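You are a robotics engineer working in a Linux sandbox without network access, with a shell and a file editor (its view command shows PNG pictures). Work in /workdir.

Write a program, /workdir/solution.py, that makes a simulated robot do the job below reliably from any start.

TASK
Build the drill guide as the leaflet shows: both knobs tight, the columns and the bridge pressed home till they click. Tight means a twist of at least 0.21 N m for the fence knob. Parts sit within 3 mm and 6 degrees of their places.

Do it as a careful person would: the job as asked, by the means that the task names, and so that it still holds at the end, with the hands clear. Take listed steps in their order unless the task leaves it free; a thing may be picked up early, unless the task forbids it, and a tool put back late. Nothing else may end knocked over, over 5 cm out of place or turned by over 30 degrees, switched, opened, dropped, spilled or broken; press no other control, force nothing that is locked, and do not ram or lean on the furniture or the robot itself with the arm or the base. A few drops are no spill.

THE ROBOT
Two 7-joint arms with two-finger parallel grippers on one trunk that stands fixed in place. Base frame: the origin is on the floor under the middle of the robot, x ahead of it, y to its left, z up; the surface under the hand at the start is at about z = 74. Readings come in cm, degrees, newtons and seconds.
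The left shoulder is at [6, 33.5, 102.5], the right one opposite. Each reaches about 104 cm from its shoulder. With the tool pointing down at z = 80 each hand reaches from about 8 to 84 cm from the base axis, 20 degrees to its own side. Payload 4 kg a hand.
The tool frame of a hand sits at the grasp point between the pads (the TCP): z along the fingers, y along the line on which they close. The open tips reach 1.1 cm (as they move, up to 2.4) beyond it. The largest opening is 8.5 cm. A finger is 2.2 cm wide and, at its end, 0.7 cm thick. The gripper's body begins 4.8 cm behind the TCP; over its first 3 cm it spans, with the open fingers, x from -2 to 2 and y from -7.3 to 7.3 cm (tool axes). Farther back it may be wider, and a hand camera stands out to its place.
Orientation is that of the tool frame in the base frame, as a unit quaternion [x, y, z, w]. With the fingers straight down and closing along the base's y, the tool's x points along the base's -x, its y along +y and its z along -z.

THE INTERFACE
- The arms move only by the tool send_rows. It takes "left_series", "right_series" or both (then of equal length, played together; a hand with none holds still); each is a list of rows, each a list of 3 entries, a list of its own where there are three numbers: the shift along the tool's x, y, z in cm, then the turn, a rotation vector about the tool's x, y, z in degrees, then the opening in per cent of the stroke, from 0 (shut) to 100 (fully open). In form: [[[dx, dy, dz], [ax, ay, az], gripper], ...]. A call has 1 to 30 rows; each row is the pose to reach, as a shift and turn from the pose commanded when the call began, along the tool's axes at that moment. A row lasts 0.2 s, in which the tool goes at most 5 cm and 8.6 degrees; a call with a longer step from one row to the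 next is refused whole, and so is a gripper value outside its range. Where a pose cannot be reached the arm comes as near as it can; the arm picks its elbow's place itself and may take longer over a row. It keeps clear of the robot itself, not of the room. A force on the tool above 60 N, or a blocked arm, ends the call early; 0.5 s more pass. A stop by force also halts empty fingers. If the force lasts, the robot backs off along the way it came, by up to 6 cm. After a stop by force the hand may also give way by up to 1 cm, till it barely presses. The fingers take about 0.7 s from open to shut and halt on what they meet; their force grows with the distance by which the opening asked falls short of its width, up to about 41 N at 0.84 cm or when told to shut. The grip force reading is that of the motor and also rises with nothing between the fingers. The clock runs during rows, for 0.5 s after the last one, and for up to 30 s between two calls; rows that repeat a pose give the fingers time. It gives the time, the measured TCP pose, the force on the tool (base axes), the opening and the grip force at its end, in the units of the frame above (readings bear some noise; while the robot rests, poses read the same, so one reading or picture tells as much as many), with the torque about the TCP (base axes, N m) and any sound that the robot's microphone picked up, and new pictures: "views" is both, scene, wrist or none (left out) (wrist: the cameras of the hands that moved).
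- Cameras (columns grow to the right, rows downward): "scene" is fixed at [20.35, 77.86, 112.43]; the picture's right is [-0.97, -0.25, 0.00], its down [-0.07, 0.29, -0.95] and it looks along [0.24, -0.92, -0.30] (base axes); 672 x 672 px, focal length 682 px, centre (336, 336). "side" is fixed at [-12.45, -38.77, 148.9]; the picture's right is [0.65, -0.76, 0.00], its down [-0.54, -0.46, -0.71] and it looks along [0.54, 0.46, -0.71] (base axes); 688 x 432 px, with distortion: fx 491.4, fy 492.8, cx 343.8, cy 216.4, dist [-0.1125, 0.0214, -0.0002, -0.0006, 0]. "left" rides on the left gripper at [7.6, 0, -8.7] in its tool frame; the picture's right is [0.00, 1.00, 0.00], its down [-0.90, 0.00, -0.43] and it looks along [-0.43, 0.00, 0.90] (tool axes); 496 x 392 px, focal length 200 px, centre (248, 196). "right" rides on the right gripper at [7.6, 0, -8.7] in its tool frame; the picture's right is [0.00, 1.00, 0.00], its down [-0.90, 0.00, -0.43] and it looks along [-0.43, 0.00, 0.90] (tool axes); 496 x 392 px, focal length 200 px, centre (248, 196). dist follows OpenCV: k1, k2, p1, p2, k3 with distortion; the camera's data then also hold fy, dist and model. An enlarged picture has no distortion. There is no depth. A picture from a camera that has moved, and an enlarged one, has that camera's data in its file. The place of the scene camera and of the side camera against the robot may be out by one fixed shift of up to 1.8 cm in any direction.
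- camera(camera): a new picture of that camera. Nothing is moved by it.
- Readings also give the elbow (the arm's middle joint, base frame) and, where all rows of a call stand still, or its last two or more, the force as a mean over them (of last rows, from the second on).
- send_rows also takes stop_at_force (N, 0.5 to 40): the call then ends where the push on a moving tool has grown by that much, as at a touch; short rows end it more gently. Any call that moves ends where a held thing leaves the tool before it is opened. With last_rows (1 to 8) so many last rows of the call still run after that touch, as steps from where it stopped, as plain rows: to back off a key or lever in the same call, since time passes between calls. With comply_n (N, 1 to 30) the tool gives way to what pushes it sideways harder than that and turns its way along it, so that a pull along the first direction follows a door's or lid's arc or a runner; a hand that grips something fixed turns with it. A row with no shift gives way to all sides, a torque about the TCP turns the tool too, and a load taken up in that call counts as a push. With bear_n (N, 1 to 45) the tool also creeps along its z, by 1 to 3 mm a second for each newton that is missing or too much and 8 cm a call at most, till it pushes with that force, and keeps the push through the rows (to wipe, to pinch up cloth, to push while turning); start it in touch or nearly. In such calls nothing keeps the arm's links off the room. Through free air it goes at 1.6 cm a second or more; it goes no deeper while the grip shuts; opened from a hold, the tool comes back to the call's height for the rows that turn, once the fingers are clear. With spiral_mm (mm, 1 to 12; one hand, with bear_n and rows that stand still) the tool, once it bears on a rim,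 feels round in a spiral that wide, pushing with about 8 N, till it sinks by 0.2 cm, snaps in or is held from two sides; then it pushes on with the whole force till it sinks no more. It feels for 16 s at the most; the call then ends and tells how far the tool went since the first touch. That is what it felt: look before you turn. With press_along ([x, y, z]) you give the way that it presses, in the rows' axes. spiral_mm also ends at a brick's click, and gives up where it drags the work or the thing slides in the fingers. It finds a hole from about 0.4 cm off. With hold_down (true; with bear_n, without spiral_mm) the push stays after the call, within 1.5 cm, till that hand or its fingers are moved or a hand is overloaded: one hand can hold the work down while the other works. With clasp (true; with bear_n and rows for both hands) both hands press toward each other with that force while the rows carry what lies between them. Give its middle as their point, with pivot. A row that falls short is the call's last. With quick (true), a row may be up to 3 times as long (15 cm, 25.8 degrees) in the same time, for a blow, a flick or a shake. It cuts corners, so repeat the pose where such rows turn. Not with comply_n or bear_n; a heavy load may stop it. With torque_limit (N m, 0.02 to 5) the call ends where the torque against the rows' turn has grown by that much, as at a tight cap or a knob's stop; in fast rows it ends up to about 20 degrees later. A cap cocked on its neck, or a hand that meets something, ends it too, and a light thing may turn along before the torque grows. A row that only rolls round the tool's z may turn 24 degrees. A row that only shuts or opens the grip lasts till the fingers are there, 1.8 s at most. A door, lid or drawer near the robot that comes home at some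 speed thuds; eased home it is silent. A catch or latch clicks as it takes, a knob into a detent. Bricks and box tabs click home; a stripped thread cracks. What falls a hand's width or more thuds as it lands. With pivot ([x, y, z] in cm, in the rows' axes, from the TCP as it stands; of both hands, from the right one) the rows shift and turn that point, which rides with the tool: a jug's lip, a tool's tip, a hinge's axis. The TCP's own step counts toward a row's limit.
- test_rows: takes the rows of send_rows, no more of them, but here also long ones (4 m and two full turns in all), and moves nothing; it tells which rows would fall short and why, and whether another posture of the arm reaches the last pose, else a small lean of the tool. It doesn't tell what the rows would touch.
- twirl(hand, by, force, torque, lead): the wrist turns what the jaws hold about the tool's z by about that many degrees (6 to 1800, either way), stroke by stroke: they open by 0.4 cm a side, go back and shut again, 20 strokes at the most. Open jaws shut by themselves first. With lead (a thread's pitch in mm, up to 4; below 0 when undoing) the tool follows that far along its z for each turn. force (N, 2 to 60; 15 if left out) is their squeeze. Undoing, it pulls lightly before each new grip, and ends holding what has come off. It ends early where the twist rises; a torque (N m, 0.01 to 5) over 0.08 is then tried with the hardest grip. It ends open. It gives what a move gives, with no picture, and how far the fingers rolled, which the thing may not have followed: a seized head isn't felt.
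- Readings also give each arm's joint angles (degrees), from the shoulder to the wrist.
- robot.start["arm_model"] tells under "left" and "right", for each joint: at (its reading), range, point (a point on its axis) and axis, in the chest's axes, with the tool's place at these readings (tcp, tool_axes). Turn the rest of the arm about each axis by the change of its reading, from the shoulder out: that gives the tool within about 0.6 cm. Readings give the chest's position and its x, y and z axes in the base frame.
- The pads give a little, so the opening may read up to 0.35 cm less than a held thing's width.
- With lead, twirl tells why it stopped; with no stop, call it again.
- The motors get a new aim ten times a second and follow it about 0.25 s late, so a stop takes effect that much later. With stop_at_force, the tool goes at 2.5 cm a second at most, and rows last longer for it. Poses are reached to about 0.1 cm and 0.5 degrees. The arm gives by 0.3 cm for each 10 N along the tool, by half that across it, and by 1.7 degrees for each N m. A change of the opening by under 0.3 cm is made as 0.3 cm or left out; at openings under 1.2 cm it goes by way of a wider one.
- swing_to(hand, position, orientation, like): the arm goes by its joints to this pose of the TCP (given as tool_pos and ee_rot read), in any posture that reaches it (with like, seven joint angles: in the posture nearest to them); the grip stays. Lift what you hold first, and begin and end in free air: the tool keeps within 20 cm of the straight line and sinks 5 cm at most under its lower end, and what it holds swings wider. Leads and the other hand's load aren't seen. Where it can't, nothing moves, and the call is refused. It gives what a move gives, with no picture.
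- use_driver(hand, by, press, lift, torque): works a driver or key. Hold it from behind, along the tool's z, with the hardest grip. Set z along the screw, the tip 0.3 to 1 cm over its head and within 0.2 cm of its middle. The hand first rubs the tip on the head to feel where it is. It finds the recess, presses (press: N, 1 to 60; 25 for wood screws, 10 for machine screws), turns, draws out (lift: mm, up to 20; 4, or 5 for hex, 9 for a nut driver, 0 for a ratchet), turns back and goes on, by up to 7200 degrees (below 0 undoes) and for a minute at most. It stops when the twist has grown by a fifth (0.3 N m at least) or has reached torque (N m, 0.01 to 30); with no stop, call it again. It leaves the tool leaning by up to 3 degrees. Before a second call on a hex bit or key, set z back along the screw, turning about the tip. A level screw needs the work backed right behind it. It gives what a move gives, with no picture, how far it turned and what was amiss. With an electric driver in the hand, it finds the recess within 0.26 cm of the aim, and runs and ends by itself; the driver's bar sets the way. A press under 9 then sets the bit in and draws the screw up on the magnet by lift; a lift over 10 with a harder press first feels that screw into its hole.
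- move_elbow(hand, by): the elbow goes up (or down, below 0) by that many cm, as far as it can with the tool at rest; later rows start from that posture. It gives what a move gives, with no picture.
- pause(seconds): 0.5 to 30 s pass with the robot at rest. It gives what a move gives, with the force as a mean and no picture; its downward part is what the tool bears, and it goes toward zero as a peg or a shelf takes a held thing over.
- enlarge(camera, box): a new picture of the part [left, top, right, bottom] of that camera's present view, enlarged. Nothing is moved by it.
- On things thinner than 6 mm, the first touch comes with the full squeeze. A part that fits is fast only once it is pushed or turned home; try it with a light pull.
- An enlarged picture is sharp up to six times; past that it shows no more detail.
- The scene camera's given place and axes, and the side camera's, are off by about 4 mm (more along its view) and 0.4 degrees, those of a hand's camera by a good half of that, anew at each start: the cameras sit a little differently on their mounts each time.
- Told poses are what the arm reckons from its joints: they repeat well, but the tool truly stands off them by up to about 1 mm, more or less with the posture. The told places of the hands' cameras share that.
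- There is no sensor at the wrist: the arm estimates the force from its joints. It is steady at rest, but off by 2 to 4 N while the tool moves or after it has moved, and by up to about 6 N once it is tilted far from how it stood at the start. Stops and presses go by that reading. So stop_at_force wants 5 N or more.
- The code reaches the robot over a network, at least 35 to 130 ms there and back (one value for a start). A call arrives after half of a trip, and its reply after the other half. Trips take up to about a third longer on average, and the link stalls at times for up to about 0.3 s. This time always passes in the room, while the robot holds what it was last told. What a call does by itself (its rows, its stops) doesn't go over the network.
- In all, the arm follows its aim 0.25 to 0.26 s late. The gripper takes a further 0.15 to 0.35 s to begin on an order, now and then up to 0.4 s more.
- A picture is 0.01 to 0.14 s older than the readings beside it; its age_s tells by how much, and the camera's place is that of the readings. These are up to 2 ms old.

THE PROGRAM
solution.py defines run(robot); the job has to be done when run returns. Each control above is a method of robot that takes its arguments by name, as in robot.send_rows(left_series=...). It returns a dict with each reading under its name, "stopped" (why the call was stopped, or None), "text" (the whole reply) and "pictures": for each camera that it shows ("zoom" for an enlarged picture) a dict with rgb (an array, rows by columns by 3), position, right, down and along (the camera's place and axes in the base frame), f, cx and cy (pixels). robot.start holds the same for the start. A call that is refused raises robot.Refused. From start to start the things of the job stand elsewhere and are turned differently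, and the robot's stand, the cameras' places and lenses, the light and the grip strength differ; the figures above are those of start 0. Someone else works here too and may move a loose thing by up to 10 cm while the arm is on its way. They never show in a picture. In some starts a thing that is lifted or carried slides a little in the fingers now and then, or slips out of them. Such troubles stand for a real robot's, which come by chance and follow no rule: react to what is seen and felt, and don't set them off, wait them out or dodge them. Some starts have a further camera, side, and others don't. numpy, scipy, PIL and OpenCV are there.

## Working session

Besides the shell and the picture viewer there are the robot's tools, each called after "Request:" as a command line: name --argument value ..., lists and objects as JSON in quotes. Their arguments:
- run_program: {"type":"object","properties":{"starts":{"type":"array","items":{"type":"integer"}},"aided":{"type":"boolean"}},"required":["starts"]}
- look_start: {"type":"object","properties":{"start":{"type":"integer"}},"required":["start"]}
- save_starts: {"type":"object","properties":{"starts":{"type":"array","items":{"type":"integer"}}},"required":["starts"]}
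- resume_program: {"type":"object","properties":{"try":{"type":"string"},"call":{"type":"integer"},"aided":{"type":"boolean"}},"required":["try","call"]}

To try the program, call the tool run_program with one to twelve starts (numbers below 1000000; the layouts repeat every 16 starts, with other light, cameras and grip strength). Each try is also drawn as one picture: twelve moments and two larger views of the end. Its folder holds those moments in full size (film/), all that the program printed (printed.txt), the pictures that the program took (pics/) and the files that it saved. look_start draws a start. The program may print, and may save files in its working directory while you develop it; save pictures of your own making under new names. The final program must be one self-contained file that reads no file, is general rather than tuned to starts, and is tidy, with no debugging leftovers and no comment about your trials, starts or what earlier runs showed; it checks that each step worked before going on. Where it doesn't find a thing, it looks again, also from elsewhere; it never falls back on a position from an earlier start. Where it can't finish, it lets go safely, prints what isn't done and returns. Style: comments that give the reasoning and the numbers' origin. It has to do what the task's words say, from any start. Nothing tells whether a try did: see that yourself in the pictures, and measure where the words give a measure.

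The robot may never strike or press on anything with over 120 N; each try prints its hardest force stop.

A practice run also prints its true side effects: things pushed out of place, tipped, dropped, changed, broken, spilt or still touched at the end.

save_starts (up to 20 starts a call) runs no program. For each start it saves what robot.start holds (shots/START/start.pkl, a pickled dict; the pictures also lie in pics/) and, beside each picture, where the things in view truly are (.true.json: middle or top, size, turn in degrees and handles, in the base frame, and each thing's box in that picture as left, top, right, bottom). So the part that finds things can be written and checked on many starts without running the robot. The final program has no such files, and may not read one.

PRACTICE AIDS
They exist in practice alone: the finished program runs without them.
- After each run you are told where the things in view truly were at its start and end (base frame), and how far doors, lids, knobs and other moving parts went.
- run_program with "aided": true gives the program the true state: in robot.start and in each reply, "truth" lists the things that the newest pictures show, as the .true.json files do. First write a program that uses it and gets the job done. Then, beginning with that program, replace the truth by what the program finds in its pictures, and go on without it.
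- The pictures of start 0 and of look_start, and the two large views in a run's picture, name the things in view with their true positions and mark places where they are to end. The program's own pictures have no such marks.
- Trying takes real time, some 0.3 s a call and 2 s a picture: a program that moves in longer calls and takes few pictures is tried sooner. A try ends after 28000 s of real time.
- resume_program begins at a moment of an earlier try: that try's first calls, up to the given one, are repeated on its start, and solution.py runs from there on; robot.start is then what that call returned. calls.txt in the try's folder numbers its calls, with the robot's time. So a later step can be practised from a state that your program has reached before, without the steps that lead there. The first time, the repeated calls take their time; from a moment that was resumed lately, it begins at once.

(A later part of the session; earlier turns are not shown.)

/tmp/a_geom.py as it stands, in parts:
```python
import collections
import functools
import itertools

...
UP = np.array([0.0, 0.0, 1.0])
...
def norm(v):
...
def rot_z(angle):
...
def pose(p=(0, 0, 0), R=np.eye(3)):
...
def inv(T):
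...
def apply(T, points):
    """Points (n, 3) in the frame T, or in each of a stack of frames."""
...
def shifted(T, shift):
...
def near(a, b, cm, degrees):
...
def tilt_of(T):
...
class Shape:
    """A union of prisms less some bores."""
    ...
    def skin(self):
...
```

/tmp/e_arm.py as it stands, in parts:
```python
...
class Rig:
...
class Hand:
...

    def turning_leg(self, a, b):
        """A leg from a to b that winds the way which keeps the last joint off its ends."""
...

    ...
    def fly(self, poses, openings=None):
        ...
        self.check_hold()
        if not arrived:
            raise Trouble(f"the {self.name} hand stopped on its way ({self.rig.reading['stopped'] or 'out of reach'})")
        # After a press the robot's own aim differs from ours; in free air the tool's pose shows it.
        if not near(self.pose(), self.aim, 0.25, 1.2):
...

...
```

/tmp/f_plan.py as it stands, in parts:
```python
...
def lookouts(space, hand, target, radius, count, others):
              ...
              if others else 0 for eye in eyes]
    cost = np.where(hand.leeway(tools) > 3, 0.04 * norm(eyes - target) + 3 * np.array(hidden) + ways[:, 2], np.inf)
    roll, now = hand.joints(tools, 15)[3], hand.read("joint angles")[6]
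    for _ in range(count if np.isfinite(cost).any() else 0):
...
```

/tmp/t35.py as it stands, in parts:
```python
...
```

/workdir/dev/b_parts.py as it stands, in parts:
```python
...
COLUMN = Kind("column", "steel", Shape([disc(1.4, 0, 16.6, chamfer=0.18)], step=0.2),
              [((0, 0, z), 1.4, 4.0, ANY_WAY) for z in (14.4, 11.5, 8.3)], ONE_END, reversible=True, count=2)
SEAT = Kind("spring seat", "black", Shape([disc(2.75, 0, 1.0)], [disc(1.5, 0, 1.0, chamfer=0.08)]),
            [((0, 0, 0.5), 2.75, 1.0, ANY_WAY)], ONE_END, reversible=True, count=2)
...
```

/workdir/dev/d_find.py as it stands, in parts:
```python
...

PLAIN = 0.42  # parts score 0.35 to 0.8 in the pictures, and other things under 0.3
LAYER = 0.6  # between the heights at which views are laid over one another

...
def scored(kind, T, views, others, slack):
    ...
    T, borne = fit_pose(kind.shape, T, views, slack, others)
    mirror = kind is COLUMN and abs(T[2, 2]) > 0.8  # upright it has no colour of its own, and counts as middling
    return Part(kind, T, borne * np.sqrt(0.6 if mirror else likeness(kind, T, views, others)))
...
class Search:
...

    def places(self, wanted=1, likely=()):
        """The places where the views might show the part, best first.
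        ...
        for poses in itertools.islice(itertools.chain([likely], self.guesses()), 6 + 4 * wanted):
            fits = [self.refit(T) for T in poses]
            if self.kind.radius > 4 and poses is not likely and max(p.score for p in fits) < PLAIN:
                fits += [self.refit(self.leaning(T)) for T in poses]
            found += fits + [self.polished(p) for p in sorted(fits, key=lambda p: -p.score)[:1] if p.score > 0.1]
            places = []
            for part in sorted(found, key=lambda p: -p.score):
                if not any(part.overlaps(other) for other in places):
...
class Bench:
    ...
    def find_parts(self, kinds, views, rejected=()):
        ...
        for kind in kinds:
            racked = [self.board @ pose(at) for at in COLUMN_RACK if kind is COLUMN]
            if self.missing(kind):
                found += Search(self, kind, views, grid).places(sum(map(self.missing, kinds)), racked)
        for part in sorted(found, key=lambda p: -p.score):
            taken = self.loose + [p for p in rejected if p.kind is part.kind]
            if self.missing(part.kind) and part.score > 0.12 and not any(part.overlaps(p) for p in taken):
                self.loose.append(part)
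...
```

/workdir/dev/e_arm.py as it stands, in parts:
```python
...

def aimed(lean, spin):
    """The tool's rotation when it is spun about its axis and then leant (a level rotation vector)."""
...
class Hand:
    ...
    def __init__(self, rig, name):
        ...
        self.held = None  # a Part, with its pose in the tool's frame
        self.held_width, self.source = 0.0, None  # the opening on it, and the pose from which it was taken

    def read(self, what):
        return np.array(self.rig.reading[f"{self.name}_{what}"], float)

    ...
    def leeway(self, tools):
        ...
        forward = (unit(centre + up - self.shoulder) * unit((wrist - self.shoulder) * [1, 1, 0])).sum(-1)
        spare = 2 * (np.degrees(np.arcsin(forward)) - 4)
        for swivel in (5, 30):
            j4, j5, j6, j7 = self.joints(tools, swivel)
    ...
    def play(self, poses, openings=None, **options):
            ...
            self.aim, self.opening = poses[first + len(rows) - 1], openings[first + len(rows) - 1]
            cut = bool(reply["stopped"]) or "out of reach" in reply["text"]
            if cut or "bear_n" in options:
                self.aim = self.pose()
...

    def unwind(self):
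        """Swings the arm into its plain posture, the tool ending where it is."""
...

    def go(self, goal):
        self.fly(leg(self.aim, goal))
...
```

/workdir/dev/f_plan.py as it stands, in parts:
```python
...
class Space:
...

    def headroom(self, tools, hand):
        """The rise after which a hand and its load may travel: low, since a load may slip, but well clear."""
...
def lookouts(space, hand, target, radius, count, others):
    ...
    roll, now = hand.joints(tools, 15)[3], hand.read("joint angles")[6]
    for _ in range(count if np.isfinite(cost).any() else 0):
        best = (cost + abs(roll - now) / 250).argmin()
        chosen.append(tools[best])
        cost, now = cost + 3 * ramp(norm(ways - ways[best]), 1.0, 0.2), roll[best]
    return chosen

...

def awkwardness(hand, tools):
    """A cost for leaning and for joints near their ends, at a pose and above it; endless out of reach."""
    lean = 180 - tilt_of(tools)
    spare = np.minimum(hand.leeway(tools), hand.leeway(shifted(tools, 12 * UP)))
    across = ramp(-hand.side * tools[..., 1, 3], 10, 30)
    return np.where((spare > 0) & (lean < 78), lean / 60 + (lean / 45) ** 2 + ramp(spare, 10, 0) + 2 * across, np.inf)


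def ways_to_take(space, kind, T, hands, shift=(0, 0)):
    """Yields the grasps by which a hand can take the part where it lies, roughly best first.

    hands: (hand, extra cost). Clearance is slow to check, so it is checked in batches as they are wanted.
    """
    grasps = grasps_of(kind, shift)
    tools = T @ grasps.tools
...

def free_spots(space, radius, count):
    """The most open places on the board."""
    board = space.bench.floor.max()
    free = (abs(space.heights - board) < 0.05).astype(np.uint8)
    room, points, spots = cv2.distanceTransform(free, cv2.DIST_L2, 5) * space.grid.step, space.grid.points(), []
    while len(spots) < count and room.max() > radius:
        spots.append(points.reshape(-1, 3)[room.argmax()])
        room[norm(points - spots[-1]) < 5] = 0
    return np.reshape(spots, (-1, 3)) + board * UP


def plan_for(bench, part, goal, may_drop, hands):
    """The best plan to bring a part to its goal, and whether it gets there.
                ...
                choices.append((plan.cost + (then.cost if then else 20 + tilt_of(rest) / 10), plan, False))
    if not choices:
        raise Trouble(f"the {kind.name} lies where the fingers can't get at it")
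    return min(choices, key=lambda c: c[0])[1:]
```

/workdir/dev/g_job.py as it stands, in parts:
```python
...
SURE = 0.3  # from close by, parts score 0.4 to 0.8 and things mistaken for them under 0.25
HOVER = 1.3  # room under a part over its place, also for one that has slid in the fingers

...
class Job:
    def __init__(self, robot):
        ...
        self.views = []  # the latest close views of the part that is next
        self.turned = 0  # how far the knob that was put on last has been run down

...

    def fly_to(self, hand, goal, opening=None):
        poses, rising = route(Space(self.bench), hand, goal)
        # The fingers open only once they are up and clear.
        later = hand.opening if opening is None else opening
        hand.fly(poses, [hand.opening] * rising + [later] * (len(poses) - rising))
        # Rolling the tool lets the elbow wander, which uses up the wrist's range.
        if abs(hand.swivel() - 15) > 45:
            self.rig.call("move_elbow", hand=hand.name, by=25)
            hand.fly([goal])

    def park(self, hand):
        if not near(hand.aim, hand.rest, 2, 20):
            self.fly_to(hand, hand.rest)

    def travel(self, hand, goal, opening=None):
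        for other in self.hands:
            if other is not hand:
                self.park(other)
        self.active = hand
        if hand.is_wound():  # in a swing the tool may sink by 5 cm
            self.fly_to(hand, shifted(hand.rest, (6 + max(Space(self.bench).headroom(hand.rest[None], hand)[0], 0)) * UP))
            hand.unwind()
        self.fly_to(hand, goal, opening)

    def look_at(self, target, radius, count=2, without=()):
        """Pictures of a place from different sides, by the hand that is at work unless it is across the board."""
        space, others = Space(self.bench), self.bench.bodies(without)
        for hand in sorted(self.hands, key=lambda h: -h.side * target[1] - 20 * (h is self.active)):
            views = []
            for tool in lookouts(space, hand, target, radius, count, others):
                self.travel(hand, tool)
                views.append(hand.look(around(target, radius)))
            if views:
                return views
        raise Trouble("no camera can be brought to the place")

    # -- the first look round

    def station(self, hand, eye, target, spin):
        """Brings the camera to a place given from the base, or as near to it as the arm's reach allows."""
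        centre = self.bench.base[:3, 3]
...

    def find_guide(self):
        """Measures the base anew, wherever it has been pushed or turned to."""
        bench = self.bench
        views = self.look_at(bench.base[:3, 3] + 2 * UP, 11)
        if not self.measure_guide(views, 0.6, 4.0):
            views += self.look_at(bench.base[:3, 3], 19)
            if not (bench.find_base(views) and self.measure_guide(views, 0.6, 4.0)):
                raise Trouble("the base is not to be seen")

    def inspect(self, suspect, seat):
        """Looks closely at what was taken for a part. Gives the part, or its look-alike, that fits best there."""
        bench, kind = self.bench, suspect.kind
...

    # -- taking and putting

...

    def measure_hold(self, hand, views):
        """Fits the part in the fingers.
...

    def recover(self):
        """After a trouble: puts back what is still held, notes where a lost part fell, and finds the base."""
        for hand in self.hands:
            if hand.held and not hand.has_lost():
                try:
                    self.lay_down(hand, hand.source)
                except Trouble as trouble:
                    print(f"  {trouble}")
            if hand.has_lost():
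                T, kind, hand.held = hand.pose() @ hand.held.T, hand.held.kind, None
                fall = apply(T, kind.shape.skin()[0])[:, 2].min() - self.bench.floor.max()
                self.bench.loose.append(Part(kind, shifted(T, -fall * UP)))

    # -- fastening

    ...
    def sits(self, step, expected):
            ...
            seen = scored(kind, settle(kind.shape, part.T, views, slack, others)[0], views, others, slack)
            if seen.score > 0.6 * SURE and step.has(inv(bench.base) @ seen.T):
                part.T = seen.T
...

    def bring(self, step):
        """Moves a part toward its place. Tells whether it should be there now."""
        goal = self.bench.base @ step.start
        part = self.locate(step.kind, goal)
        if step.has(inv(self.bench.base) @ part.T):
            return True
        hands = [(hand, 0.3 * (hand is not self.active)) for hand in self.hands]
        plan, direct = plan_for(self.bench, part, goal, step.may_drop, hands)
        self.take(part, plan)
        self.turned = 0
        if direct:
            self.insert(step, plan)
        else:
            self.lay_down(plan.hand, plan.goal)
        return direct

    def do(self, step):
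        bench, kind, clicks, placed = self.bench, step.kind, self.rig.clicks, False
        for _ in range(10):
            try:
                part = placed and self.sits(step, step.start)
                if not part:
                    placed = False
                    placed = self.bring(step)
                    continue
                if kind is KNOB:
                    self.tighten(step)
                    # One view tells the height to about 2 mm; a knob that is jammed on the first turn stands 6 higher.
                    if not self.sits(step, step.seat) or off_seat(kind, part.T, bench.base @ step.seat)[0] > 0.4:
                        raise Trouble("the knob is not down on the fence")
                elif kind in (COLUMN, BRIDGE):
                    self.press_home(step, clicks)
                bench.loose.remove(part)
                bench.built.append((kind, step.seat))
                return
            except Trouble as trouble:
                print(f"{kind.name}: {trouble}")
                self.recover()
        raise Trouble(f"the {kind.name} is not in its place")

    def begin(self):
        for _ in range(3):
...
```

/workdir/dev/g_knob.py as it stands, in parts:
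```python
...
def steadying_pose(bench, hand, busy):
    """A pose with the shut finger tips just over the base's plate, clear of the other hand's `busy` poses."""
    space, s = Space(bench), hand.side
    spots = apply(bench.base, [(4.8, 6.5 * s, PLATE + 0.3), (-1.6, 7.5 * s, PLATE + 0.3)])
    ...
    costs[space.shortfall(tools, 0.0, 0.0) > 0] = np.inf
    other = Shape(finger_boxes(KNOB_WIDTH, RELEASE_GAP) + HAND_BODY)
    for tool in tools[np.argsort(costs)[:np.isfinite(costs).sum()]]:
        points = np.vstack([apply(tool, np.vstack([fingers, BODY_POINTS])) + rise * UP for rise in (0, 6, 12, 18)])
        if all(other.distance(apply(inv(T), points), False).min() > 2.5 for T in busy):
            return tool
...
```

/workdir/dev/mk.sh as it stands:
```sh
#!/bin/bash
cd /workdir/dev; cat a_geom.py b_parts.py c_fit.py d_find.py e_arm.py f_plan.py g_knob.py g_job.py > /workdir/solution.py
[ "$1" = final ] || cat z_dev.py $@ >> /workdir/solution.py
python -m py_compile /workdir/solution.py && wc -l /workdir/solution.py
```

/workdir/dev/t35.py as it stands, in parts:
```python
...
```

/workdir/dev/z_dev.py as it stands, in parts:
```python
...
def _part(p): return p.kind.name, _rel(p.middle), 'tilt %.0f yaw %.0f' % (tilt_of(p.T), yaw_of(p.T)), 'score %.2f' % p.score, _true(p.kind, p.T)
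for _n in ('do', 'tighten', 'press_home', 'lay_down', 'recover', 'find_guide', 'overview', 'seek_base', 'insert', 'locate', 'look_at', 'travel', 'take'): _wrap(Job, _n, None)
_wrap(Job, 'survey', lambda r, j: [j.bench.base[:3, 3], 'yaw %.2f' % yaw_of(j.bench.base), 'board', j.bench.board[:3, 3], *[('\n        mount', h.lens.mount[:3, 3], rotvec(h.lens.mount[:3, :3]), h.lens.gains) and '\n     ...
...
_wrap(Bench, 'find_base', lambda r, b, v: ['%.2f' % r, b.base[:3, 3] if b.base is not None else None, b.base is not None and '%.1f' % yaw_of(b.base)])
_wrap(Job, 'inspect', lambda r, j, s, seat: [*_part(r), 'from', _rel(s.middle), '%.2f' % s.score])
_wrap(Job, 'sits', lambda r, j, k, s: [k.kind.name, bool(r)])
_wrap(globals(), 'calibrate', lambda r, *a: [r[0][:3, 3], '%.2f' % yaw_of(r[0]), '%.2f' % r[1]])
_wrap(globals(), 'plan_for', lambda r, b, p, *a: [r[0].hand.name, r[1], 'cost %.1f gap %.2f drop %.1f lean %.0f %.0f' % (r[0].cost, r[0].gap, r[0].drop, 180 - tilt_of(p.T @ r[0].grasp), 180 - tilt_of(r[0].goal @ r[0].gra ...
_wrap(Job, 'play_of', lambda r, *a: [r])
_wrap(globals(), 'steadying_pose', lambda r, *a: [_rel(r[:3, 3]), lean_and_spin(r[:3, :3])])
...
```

View /tmp/v.png

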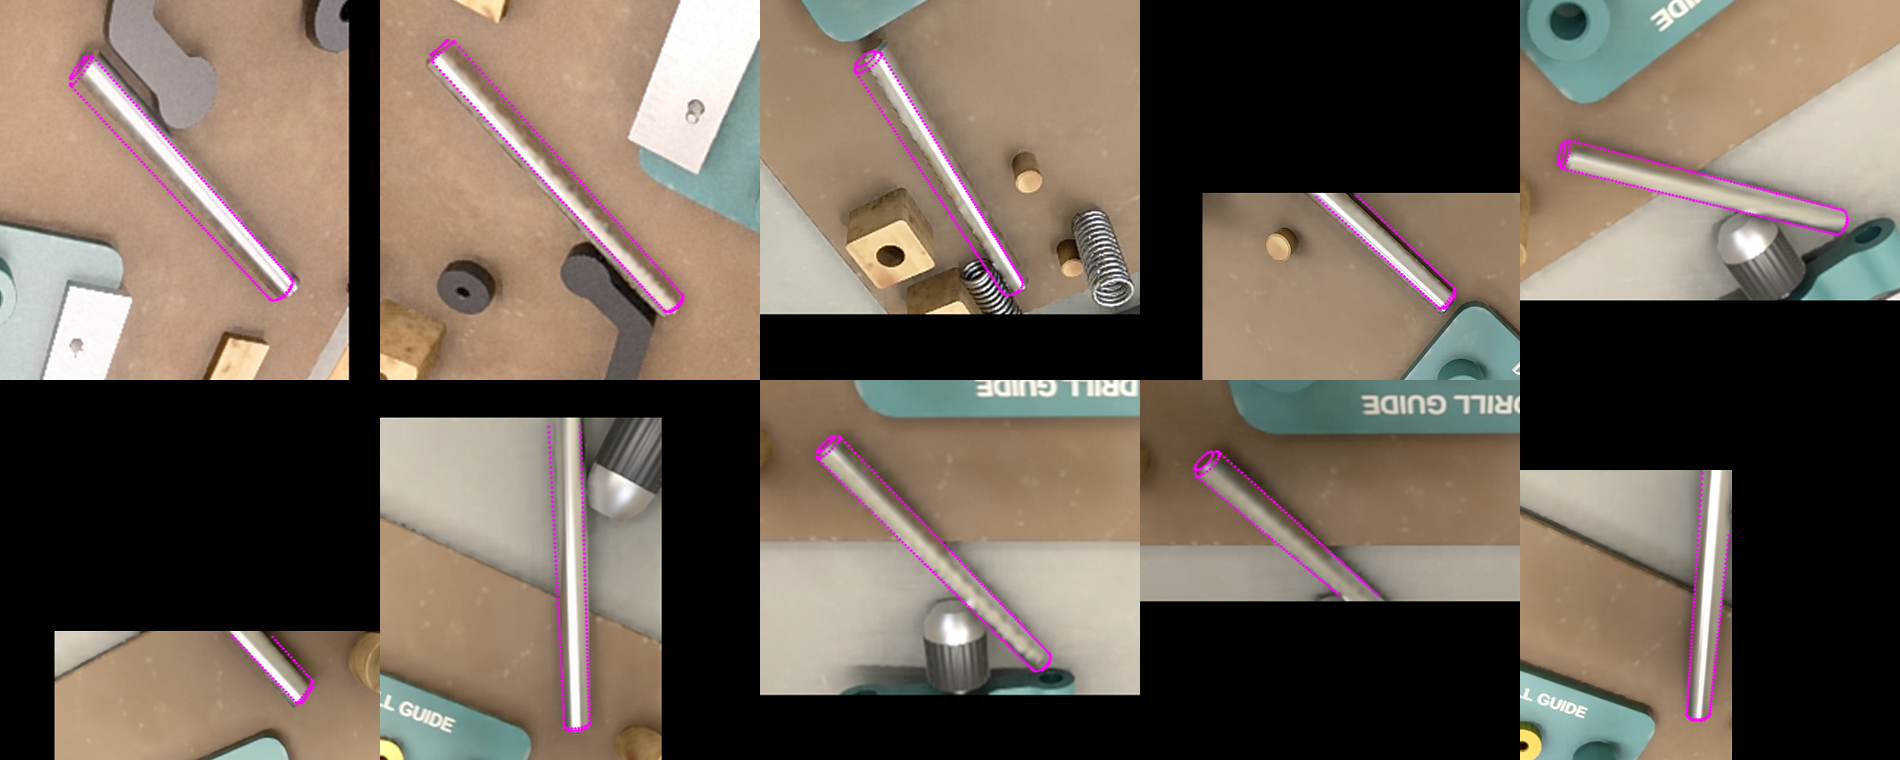

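```bash
cd /workdir/dev; cat > ed.py <<'E'
def sub(f,a,b):
    s=open('/workdir/dev/'+f).read(); assert s.count(a)==1,(f,s.count(a),a); open('/workdir/dev/'+f,'w').write(s.replace(a,b))
def between(f,a,b,new):
    s=open('/workdir/dev/'+f).read(); assert s.count(a)==1,(f,s.count(a),a); i=s.index(a); j=s.index(b,i) if b else len(s); open('/workdir/dev/'+f,'w').write(s[:i]+new+s[j:])
E
python - <<'E'
from ed import *
sub('d_find.py','abs(T[2, 2]) > 0.8  # upright','abs(T[2, 2]) > 0.95  # upright')
sub('d_find.py','''            fits = [self.refit(T) for T in poses]
            if self.kind.radius > 4 and poses is not likely and max(p.score for p in fits) < PLAIN:
                fits += [self.refit(self.leaning(T)) for T in poses]
''','''            fits = [self.refit(T) for T in poses]
            if self.kind.radius > 4 and poses is not likely and max(p.score for p in fits) < PLAIN:
                fits += [self.refit(self.leaning(T)) for T in poses if tilt_of(T) > 20 or self.kind is not COLUMN]
''')
# arm
sub('e_arm.py','''        spare = 2 * (np.degrees(np.arcsin(forward)) - 4)
''','''        # The wrist also has to stay in front of the trunk.
        spare = 2 * np.minimum(np.degrees(np.arcsin(forward)) - 4, wrist[..., 0] - self.shoulder[0] - 3)
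''')
sub('e_arm.py','''the pose from which it was taken
''','''the pose from which it was taken
        self.balks = 0  # how many of its latest moves in a row fell short
        self.mishaps = []  # poses in which it has failed at the step in hand
''')
sub('e_arm.py','''            cut = bool(reply["stopped"]) or "out of reach" in reply["text"]
''','''            self.balks = self.balks + 1 if "out of reach" in reply["text"] else 0
            cut = bool(reply["stopped"] or self.balks)
''')
between('e_arm.py','    def unwind(self):','    def go(self, goal):','''    def swing(self, goal):
        """Takes the arm by its joints to a pose, in its plain posture."""
        self.rig.call("swing_to", hand=self.name, position=goal[:3, 3].tolist(), like=[0, 20, 0, 90, 0, 70, 45],
                      orientation=Rotation.from_matrix(goal[:3, :3]).as_quat().tolist())
        self.aim, self.balks = self.pose(), 0

    def straighten(self):
        """Stands the tool upright as it rises, as far as that goes: this takes the wrist away from its limits."""
        spin = lean_and_spin(self.aim[:3, :3])[1]
        self.play(leg(self.aim, pose(self.aim[:3, 3] + 10 * UP, aimed([0, 0, 0], spin))))

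''')
# planning
sub('f_plan.py','''    for _ in range(count if np.isfinite(cost).any() else 0):
        best = (cost + abs(roll - now) / 250).argmin()
        chosen.append(tools[best])
        cost, now = cost + 3 * ramp(norm(ways - ways[best]), 1.0, 0.2), roll[best]
''','''    while len(chosen) < count and np.isfinite(cost).any():
        best = (cost + abs(roll - now) / 250).argmin()
        chosen.append(tools[best])
        apart, now = norm(ways - ways[best]), roll[best]
        cost = np.where(apart > 0.25, cost + 3 * ramp(apart, 1.0, 0.2), np.inf)
''')
between('f_plan.py','def awkwardness(hand, tools):','def ways_to_take','''def awkwardness(hand, tools):
    """A cost for leaning and for joints near their ends, at a pose and above it; endless out of reach.

    Poses like one that has failed cost more, so that the next try goes another way.
    """
    lean = 180 - tilt_of(tools)
    spare = np.minimum(hand.leeway(tools), hand.leeway(shifted(tools, 12 * UP)))
    cost = lean / 60 + (lean / 45) ** 2 + ramp(spare, 10, 0) + 2 * ramp(-hand.side * tools[..., 1, 3], 10, 30)
    for T in hand.mishaps:
        cost += 2 * ramp(norm(norm(tools[..., :3, :3] - T[:3, :3])), 1.2, 0.2) * (norm(tools[..., 3] - T[:, 3]) < 12)
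    return np.where((spare > 0) & (lean < 78), cost, np.inf)


''')
between('f_plan.py','def free_spots(space, radius, count):','def plan_for','''def free_spots(space, radius, count):
    """The most open places on the board."""
    board, points, spots = space.bench.floor.max(), space.grid.points(), []
    room = space.room(board)
    while len(spots) < count and room.max() > radius:
        spots.append(points.reshape(-1, 3)[room.argmax()])
        room[norm(points - spots[-1]) < 5] = 0
    return np.reshape(spots, (-1, 3)) + board * UP


''')
sub('f_plan.py','''    def headroom(self, tools, hand):''','''    def room(self, level):
        """For each cell, how far the bare surface at that level reaches round it."""
        bare = (abs(self.heights - level) < 0.05).astype(np.uint8)
        return cv2.distanceTransform(bare, cv2.DIST_L2, 5) * self.grid.step

    def headroom(self, tools, hand):''')
sub('f_plan.py','''    if not choices:
        raise Trouble(f"the {kind.name} lies where the fingers can't get at it")
    return min(choices, key=lambda c: c[0])[1:]
''','''    return min(choices, key=lambda c: c[0])[1:] if choices else (None, False)


def pressing_poses(space, hand, spots, leans):
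    """Poses with the shut finger tips on one of the spots, the tool leant by one of the leans, and their costs."""
    turns = np.array([aimed(lean, spin) for lean in leans for spin in range(0, 360, 20)])
    tips = tip_of(0) * turns[:, :, 2] * [1, 1, 0]
    tips[:, 2] = (turns[:, 2] @ finger_points(0.0, 0.0).T).min(1)
    tools = np.vstack([pose(spot - tips, turns) for spot in spots])
    costs = awkwardness(hand, tools) + space.crowding(shifted(tools, 0.3 * UP), 0.0, 0.0)
    return tools, np.where(space.shortfall(tools, 0.0, 0.0) > 0, np.inf, costs)


def plan_drag(bench, part, hands):
    """How to draw a part that can't be gripped into the open with a finger tip: the hand, its pose, the shift."""
    space, points = Space(bench, [part]), spread(apply(part.T, part.kind.shape.skin()[0]), 300)
    top = np.append(part.middle[:2], points[norm((points - part.middle)[:, :2]) < 1.3, 2].max())
    room = np.maximum(space.room(bench.floor.max()), space.room(bench.table)).ravel()
    shifts = (np.arange(1.5, 9.1, 0.5)[:, None, None] * rot_z(np.arange(0, 360, 15.0))[:, :, 0]).reshape(-1, 3)
    paths = points + (np.linspace(0, 1, 7)[:, None, None] * shifts)[:, :, None]
    # What it lies against counts as a snag from the outset; on the way there may be no more of them.
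    snags = (space.heights.ravel()[space.grid.cells(paths)] > paths[..., 2] + 0.3).mean(-1)
    merits = np.minimum(room[space.grid.cells(paths[-1])], 2.0).min(-1) - 0.08 * norm(shifts)
    merits -= 30 * (snags.max(0) - snags[0])
    leans = [0 * UP] + [rot_z(azimuth) @ [0, lean, 0] for lean in (15, 30, 45) for azimuth in range(0, 360, 30)]
    starts = [(hand, *pressing_poses(space, hand, [top + 0.2 * UP], leans)) for hand in hands]
    for shift in shifts[np.argsort(-merits)[:12]]:
        choices = []
        for hand, tools, costs in starts:
            clear = [space.shortfall(shifted(tools, share * shift), 0.0, 0.0) <= 0 for share in (1 / 3, 2 / 3, 1)]
            costs = np.where(np.all(clear, 0), costs + awkwardness(hand, shifted(tools, shift)), np.inf)
            choices.append((costs.min(), hand, tools[costs.argmin()], shift))
        if min(c[0] for c in choices) < np.inf:
            return min(choices, key=lambda c: c[0])[1:]
    raise Trouble(f"the {part.kind.name} lies where the fingers can't get at it")
''')
between('g_knob.py','    space, s = Space(bench), hand.side','    other = Shape(','''    spots = apply(bench.base, [(4.8, 6.5 * hand.side, PLATE + 0.3), (-1.6, 7.5 * hand.side, PLATE + 0.3)])
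    leans = [rot_z(hand.side * azimuth) @ [0, lean, 0] for lean in (12, 22, 32) for azimuth in (45, 90, 135)]
    tools, costs = pressing_poses(Space(bench), hand, spots, leans)
    points = np.vstack([finger_points(0.0, 0.0), BODY_POINTS])
''')
sub('g_knob.py','''        points = np.vstack([apply(tool, np.vstack([fingers, BODY_POINTS])) + rise * UP for rise in (0, 6, 12, 18)])
        if all(other.distance(apply(inv(T), points), False).min() > 2.5 for T in busy):''','''        swept = np.vstack([apply(tool, points) + rise * UP for rise in (0, 6, 12, 18)])
        if all(other.distance(apply(inv(T), swept), False).min() > 2.5 for T in busy):''')
# job
between('g_job.py','    def fly_to(self, hand, goal, opening=None):','    # -- the first look round','''    def fly_to(self, hand, goal, opening=None):
        if hand.balks:
            hand.straighten()
        if hand.balks > 2 and Space(self.bench).headroom(hand.aim[None], hand)[0] < -SWING_SAG:
            hand.swing(self.high_rest(hand))
        poses, rising = route(Space(self.bench), hand, goal)
        # The fingers open only once they are up and clear.
        later = hand.opening if opening is None else opening
        hand.fly(poses, [hand.opening] * rising + [later] * (len(poses) - rising))
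        # Rolling the tool lets the elbow wander, which uses up the wrist's range.
        if abs(hand.swivel() - 15) > 45:
            self.rig.call("move_elbow", hand=hand.name, by=25)
            hand.fly([goal])

    def high_rest(self, hand):
        return shifted(hand.rest, (SWING_SAG + 1 + max(Space(self.bench).headroom(hand.rest[None], hand)[0], 0)) * UP)

    def park(self, hand):
        if not near(hand.aim, hand.rest, 2, 20):
            self.fly_to(hand, hand.rest)

    def travel(self, hand, goal, opening=None):
        for other in self.hands:
            if other is not hand:
                self.park(other)
        self.active = hand
        if hand.is_wound():
            self.fly_to(hand, self.high_rest(hand))
            hand.swing(hand.aim)
        self.fly_to(hand, goal, opening)

    def look_at(self, target, radius, count=2, without=()):
        """Pictures of a place from different sides, by the hand that is at work unless it is across the board."""
        space, others, views = Space(self.bench), self.bench.bodies(without), []
        for hand in sorted(self.hands, key=lambda h: -h.side * target[1] - 20 * (h is self.active)):
            for tool in lookouts(space, hand, target, radius, count - len(views), others) if len(views) < count else ():
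                self.travel(hand, tool)
                views.append(hand.look(around(target, radius)))
        if not views:
            raise Trouble("no camera can be brought to the place")
        return views

''')
sub('g_job.py','''HOVER = 1.3 ''','''SEATED = 0.35  # in its place, and so in plain view, a part scores over 0.4
SWING_SAG = 5.0  # how far the tool may sink in a swing of the arm
HOVER = 1.3 ''')
sub('g_job.py','seen.score > 0.6 * SURE and','seen.score > SEATED and')
sub('g_job.py','''        self.turned = 0  # how far''','''        self.misses = []  # parts, as they were seen, that the fingers then failed to get
        self.turned = 0  # how far''')
between('g_job.py','    def inspect(self, suspect, seat):','    # -- taking and putting','''    def inspect(self, suspect, seat, count):
        """Looks closely at what was taken for a part. Gives the part, or its look-alike, that fits best there."""
        bench, kind = self.bench, suspect.kind
        self.views = self.look_at(suspect.middle, kind.radius + 2.5, count, [suspect])
        bench.loose.remove(suspect)
        grid = Grid(suspect.middle - kind.radius - 3, suspect.middle + kind.radius + 3, 0.2)
        guesses = [suspect.T]
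        if norm((suspect.middle - bench.base[:3, 3])[:2]) < 11:  # it may have fallen onto the base, or into place
            guesses += [shifted(suspect.T, PLATE * UP), seat]
        found = [part for rival in next(family for family in FAMILIES if kind in family) if bench.missing(rival)
                 for part in Search(bench, rival, self.views, grid).places(likely=guesses if rival is kind else ())[:3]]
        for part in found:
            part.score *= 0.7 ** sum(part.overlaps(miss) for miss in self.misses)
        return max(found + [Part(kind, suspect.T, 0.0)], key=lambda p: p.score + 0.05 * (p.kind is kind))

    def locate(self, kind, seat):
        """A loose part of the kind, just seen from close by. It looks wider and wider for one that is gone."""
        bench, rejected = self.bench, []
        family = next(family for family in FAMILIES if kind in family)
        for _ in range(8):
            suspects = [part for part in bench.loose if part.kind is kind]
            if not suspects:
                bench.find_parts(family, sum((self.overview(hand)[0] for hand in self.hands), []), rejected)
                if not any(part.kind is kind for part in bench.loose):
                    break
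                continue
            suspect = min(suspects, key=lambda p: norm(p.middle - bench.base[:3, 3]) + 30 * (p.score < SURE))
            part = self.inspect(suspect, seat, 2)
            if part.score > FAINT and (part.score < PLAIN or norm(part.middle - suspect.middle) > 1.5):
                bench.loose.append(part)  # it may have been only partly in the pictures
                part = self.inspect(part, seat, 3)
            if part.score > SURE:
                bench.loose.append(part)
                if part.kind is kind:
                    return part
                continue
            rejected.append(part)
            if suspect.score > SURE:  # it was there: someone has moved it, by 10 cm at most, or it has rolled
                ground = np.append(suspect.middle[:2], bench.floor.max() + 1)
                bench.find_parts(family, self.look_at(ground, 13 + kind.radius / 2, 3), rejected)
        part = max([p for p in rejected if p.kind is kind], key=lambda p: p.score, default=None)
        if part is None or part.score < 0.6 * SURE:
            raise Trouble(f"no {kind.name} is to be seen")
        bench.loose.append(part)
        self.views = []
        return part

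''')
sub('d_find.py','''PLAIN = 0.42  # parts score 0.35 to 0.8 in the pictures, and other things under 0.3
''','''PLAIN, FAINT = 0.42, 0.12  # parts score 0.35 to 0.8 in the pictures, and other things under 0.3
''')
sub('d_find.py','part.score > 0.12 and','part.score > FAINT and')
sub('g_job.py','''    def measure_hold(self, hand, views):''','''    def drag(self, part):
        """Draws a part into the open. The pads grip it better than the bench does."""
        hand, tool, shift = plan_drag(self.bench, part, self.hands)
        self.travel(hand, shifted(tool, 1.5 * UP), 0.0)
        if hand.feel(shifted(tool, -0.8 * UP), 0.15):
            hand.go(shifted(tool, 1.5 * UP))
            raise Trouble(f"the finger tips did not meet the {part.kind.name}")
        hand.play([hand.aim] * 3 + leg(hand.aim, shifted(hand.aim, shift), step=0.4), bear_n=7,
                  press_along=(-UP @ tool[:3, :3]).tolist())
        part.T = shifted(part.T, shift)
        hand.go(shifted(hand.aim, 5 * UP))

    def measure_hold(self, hand, views):''')
between('g_job.py','    def recover(self):','    # -- fastening','''    def recover(self):
        """After a trouble: puts back what is still held, and notes where a lost part fell."""
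        for hand in self.hands:
            if hand.held and not hand.has_lost():
                with reported():
                    self.lay_down(hand, hand.source)
            if hand.has_lost():
                T, kind, hand.held = hand.pose() @ hand.held.T, hand.held.kind, None
                fall = apply(T, kind.shape.skin()[0])[:, 2].min() - self.bench.floor.max()
                self.bench.loose.append(Part(kind, shifted(T, -fall * UP)))

''')
between('g_job.py','    def bring(self, step):','    def begin(self):','''    def bring(self, step):
        """Moves a part toward its place. Tells whether it should be there now."""
        goal = self.bench.base @ step.start
        part = self.locate(step.kind, goal)
        if step.has(inv(self.bench.base) @ part.T):
            return True
        self.misses.append(Part(part.kind, part.T))  # until the fingers have got it
        hands = [(hand, 0.3 * (hand is not self.active)) for hand in self.hands]
        plan, direct = plan_for(self.bench, part, goal, step.may_drop, hands)
        if plan is None:
            self.drag(part)
            self.misses.pop()
            return False
        self.take(part, plan)
        self.misses.pop()
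        self.turned = 0
        if direct:
            self.insert(step, plan)
        else:
            self.lay_down(plan.hand, plan.goal)
        return direct

    def fasten(self, step, part, clicks):
        if step.kind is KNOB:
            self.tighten(step)
            # One view tells the height to about 2 mm; a knob that is jammed on the first turn stands 6 higher.
            if not self.sits(step, step.seat) or off_seat(KNOB, part.T, self.bench.base @ step.seat)[0] > 0.4:
                raise Trouble("the knob is not down on the fence")
        elif step.kind in (COLUMN, BRIDGE):
            self.press_home(step, clicks)

    def do(self, step):
        bench, clicks, placed = self.bench, self.rig.clicks, False
        for hand in self.hands:
            hand.mishaps = []
        for _ in range(14):
            try:
                part = placed and self.sits(step, step.start)
                if part:
                    self.fasten(step, part, clicks)
                    bench.loose.remove(part)
                    bench.built.append((step.kind, step.seat))
                    return
                placed = False
                placed = self.bring(step)
            except Trouble as trouble:
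                print(f"{step.kind.name}: {trouble}")
                if not self.active.has_lost():  # a slip is chance, and no fault of the pose
                    self.active.mishaps.append(self.active.aim)
                self.recover()
                with reported():  # whatever went wrong may have shifted the base
                    self.find_guide()
        raise Trouble(f"the {step.kind.name} is not in its place")

''')
sub('e_arm.py','''def aimed(lean, spin):''','''@contextlib.contextmanager
def reported():
    """For a step whose failure is no reason to stop."""
    try:
        yield
    except Trouble as trouble:
        print(f"  {trouble}")


def aimed(lean, spin):''')
sub('a_geom.py','import collections\n','import collections\nimport contextlib\n')
sub('b_parts.py','for z in (14.4, 11.5, 8.3)], ONE_END, reversible=True, count=2)','for z in (14.4, 11.5, 8.3)],\n              ONE_END, reversible=True, count=2)')
sub('z_dev.py',"lambda r, j, s, seat:","lambda r, j, s, seat, n:")
sub('z_dev.py',"lambda r, b, p, *a: [r[0].hand.name,","lambda r, b, p, *a: ['NONE'] if r[0] is None else [r[0].hand.name,")
sub('z_dev.py',"_wrap(Job, 'play_of'","_wrap(globals(), 'plan_drag', lambda r, *a: [r[0].name, _rel(r[1][:3, 3]), lean_and_spin(r[1][:3, :3]), r[2]])\n_wrap(Job, 'play_of'")
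sub('z_dev.py',"'travel', 'take'):","'travel', 'take', 'drag'):")
E
./mk.sh
```

```text
2374 /workdir/solution.py
```

```bash
cd /workdir/dev; python - <<'E'
from ed import *
sub('e_arm.py','''        if not arrived:
            raise Trouble(f"the {self.name} hand stopped''','''        if not arrived:
            self.mishaps.append(poses[-1])
            raise Trouble(f"the {self.name} hand stopped''')
sub('e_arm.py','''    def turning_leg(self, a, b):''','''    def distrust(self, tools):
        """A cost for poses within 12 cm and some 50 degrees of one that has failed: the next try goes another way."""
        return sum(2 * ramp(norm(norm(tools[..., :3, :3] - T[:3, :3])), 1.2, 0.2) * (norm(tools[..., 3] - T[:, 3]) < 12)
                   for T in self.mishaps)

    def turning_leg(self, a, b):''')
between('f_plan.py','def awkwardness(hand, tools):','def ways_to_take','''def awkwardness(hand, tools):
    """A cost for leaning and for joints near their ends, at a pose and above it; endless out of reach."""
    lean = 180 - tilt_of(tools)
    spare = np.minimum(hand.leeway(tools), hand.leeway(shifted(tools, 12 * UP)))
    cost = lean / 60 + (lean / 45) ** 2 + ramp(spare, 10, 0) + 2 * ramp(-hand.side * tools[..., 1, 3], 10, 30)
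    return np.where((spare > 0) & (lean < 78), cost + hand.distrust(tools), np.inf)


''')
sub('f_plan.py','''    cost = np.where(hand.leeway(tools) > 3, 0.04 * norm(eyes - target) + 3 * np.array(hidden) + ways[:, 2], np.inf)
''','''    cost = 0.04 * norm(eyes - target) + 3 * np.array(hidden) + ways[:, 2] + hand.distrust(tools)
    cost[hand.leeway(tools) < 3] = np.inf
''')
sub('g_job.py','''        for hand in self.hands:
            hand.mishaps = []
''','''        for memory in [self.misses] + [hand.mishaps for hand in self.hands]:
            memory.clear()
''')
between('g_job.py','    def find_guide(self):','    def inspect(','''    def find_guide(self):
        """Measures the base anew, wherever it has been pushed or turned to."""
        bench, before = self.bench, self.bench.base
        views = self.look_at(before[:3, 3] + 2 * UP, 11)
        if not self.measure_guide(views, 0.6, 4.0):
            views += self.look_at(before[:3, 3], 19)
            if not (bench.find_base(views) and self.measure_guide(views, 0.6, 4.0)):
                bench.base = before
                raise Trouble("the base is not to be seen")

''')
E
cat > t45.py <<'E'
from dv import *
for run,i,name in (('60',1,'fence'),('54',1,'fence'),('62',7,'column'),('63',7,'column'),('59',16,'column')):
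  for j,(c,b,V) in enumerate(drop_cases('027_start'+run)):
    if j!=i: continue
    kind=KINDS[name]; t=min([t for t in c['truth'] if NAMES.get(t['name']) is kind],key=lambda t:t['centre'][2])
    S=Search(b,kind,V,Grid(np.array(t['centre'])-6,np.array(t['centre'])+6,0.2)); 
    p=min(S.places(),key=lambda p:norm(p.middle-t['centre'])); b.loose.append(p)
    class R: start=c['start']
    job=Job(R()); job.bench=b; step=[s for s in STEPS if s.kind is kind][sum(k is kind for k,_ in b.built)]
    print(run,name,p.middle-b.base[:3,3])
    for _ in range(4):
        t0=time.process_time(); pl,direct=plan_for(b,p,b.base@step.start,step.may_drop,[(h,0) for h in job.hands]); print('%.0fs'%(time.process_time()-t0),end=' ')
        if pl is None:
            t0=time.process_time(); h,tool,shift=plan_drag(b,p,job.hands); print('drag %.0fs'%(time.process_time()-t0),h.name,tool[:3,3]-b.base[:3,3],lean_and_spin(tool[:3,:3]),shift); p.T=shifted(p.T,shift); continue
        show_plan(job,p,pl,direct)
        if direct: break
        p.T=pl.goal
E
OMP_NUM_THREADS=1 python t45.py & (cd /workdir/dev; OMP_NUM_THREADS=1 python t35.py 021_start35 021_start36 021_start39 026_start56 026_start51 25 > /tmp/a.log 2>&1); wait; cat /tmp/a.log
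```

```text
60 fence [-7.81 -0.18  1.13]
11s drag 0s left [-7.81 -0.18  4.59] (array([0., 0., 0.]), np.float64(0.0)) [-1.45 -0.39  0.  ]
7s drag 0s left [-9.26 -0.57  4.59] (array([0., 0., 0.]), np.float64(0.0)) [-0.  -1.5  0. ]
6s drag 0s left [-9.26 -2.07  4.59] (array([0., 0., 0.]), np.float64(0.0)) [0.  1.5 0. ]
7s drag 0s left [-9.26 -0.57  4.59] (array([0., 0., 0.]), np.float64(0.0)) [-0.  -1.5  0. ]
54 fence [-7.17 -0.64  2.78]
0s fence left True cost 4.2 w 3.6 gap 0.30 drop 0.0 lean 29 7 tcp in part [-0.   -0.27  3.63] goal [-4.8 -0.   0.2] tilt 0 yaw 0
62 column [ 4.85 17.63  0.89]
1s column left True cost 4.4 w 1.4 gap 0.80 drop 0.0 lean 21 67 tcp in part [-1.87  0.   15.17] goal [1.46 5.51 1.2 ] tilt 0 yaw -105
63 column [14.31 -6.22  0.45]
0s column right True cost 4.4 w 1.4 gap 0.80 drop 0.0 lean 8 75 tcp in part [-1.95  0.   14.92] goal [ 1.54 -5.49  1.2 ] tilt 0 yaw 75
59 column [ -8.28 -11.62   0.33]
39s column right False cost 1.4 w 1.4 gap 0.80 drop 0.0 lean 5 6 tcp in part [-2.34  0.15 14.2 ] goal [-9.6  30.89  0.66] tilt 90 yaw -75
1s column right True cost 5.0 w 1.4 gap 0.80 drop 0.0 lean 15 75 tcp in part [-2.1   0.   14.96] goal [ 1.5 -5.5  1.2] tilt 0 yaw 105
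021_start35 70s n 14 least column 0.40 carriage 0.44 column 0.44
021_start36 77s n 14 least spring seat 0.42 fence 0.43 column 0.43
021_start39 74s n 14 least bush 0.39 column 0.42 spring 0.43
026_start56 65s n 14 least spring seat 0.36 column 0.41 spring 0.46
026_start51 69s n 14 least column 0.42 spring seat 0.44 carriage 0.46
25 100s n 14 least bush 0.22 spring seat 0.29 knob 0.32
     column 0.45 [-16.62  33.48   7.08] -- [-25.64   8.46  -1.22] tilt   1/  0
     bush 0.22 [-12.15 -25.23   1.41] -- [  4.44 -59.35   1.58] tilt 128/180
```

```bash
cd /workdir/dev; python - <<'E'
from ed import *
sub('d_find.py','''    def places(self, wanted=1, likely=()):''','''    def places(self, wanted=1, likely=(), favour=1.0):''')
sub('d_find.py','''            found += fits + [self.polished(p) for p in sorted(fits, key=lambda p: -p.score)[:1] if p.score > 0.1]
            places = []
''','''            fits += [self.polished(p) for p in sorted(fits, key=lambda p: -p.score)[:1] if p.score > 0.1]
            found += [Part(p.kind, p.T, p.score * (favour if poses is likely else 1)) for p in fits]
            places = []
''')
sub('d_find.py','''            racked = [self.board @ pose(at) for at in COLUMN_RACK if kind is COLUMN]
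''','''            # Upright columns show faintly, so their rack gets the benefit of the doubt.
            racked = [self.board @ pose(at) for at in COLUMN_RACK if kind is COLUMN]
''')
sub('d_find.py','kinds)), racked)','kinds)), racked, favour=1.5)')
between('f_plan.py','    for shift in shifts[np.argsort(-merits)[:12]]:',None,'''    choices = []
    while len(choices) < 20 * len(hands) and merits.max() > -3:
        shift = shifts[merits.argmax()]
        merits[norm(shifts - shift) < 1.1] = -np.inf
        then = next(ways_to_take(space, part.kind, shifted(part.T, shift), [(hand, 0) for hand in hands]), NO_WAY)
        for hand, tools, costs in starts:
            clear = [space.shortfall(shifted(tools, share * shift), 0.0, 0.0) <= 0 for share in (1 / 3, 2 / 3, 1)]
            costs = np.where(np.all(clear, 0), costs + awkwardness(hand, shifted(tools, shift)), np.inf)
            cost = costs.min() + min(then.cost, 8) + 0.02 * len(choices) + 0.15 * norm(shift)
            choices.append((cost, hand, tools[costs.argmin()], shift))
    if not any(np.isfinite(choice[0]) for choice in choices):
        raise Trouble(f"the {part.kind.name} lies where the fingers can't get at it")
    return min(choices, key=lambda c: c[0])[1:]
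''')
E
sed -i "s/for run,i,name in (('60',1,'fence'),.*/for run,i,name in (('60',1,'fence'),):/" t45.py
OMP_NUM_THREADS=1 python t45.py > /tmp/b.log 2>&1; (OMP_NUM_THREADS=1 python t35.py 25 16 17 18 19 20 21 22 > /tmp/a.log 2>&1 &);  OMP_NUM_THREADS=1 timeout 480 python t35.py 23 24 26 27 28 29 30 31 >> /tmp/b.log; cat /tmp/b.log /tmp/a.log
```

```text
60 fence [-7.81 -0.18  1.13]
10s drag 7s right [-7.81 -0.18  4.59] (array([0., 0., 0.]), np.float64(0.0)) [-2.07 -7.73  0.  ]
0s fence right True cost 2.5 w 3.6 gap 0.35 drop 0.0 lean 17 0 tcp in part [0.   0.   3.82] goal [-4.8   0.01  0.2 ] tilt 0 yaw -0
23 64s n 14 least bush 0.35 spring 0.43 spring 0.46
24 58s n 14 least spring seat 0.35 carriage 0.46 depth stop 0.46
26 50s n 14 least spring 0.31 spring 0.33 column 0.39
27 56s n 14 least depth stop 0.40 spring 0.48 spring 0.49
28 106s n 14 least knob 0.30 bush 0.33 carriage 0.35
     knob 0.30 [-17.57 -16.76   1.44] -- [-0.19  0.35  0.22] tilt  20/  0
25 97s n 14 least spring seat 0.29 knob 0.32 carriage 0.41
16 45s n 14 least spring seat 0.45 stop ring 0.48 knob 0.51
17 60s n 14 least bush 0.48 spring seat 0.49 spring seat 0.52
18 61s n 14 least spring seat 0.40 spring 0.50 carriage 0.51
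19 63s n 14 least spring seat 0.42 spring 0.42 carriage 0.44Traceback (most recent call last):
  File "/workdir/dev/t35.py", line 3, in <module>
    truth,views,b=set_of(int(run) if run.isdigit() else run); t0=time.process_time()
                  ~~~~~~^^^^^^^^^^^^^^^^^^^^^^^^^^^^^^^^^^^^
  File "/workdir/dev/dv.py", line 58, in set_of
    d,V,b=bench_of(run); return d['truth'],V['survey']+V['start'],b
          ~~~~~~~~^^^^^
  File "/workdir/dev/dv.py", line 53, in bench_of
    d,V,T=survey(n); views=V['survey']+V['start']
          ~~~~~~^^^
  File "/workdir/dev/dv.py", line 24, in survey
    d=pickle.load(open(SURV[n],'rb')); lens={h:Lens() for h in('left','right')}
                       ~~~~^^^
KeyError: 29
```

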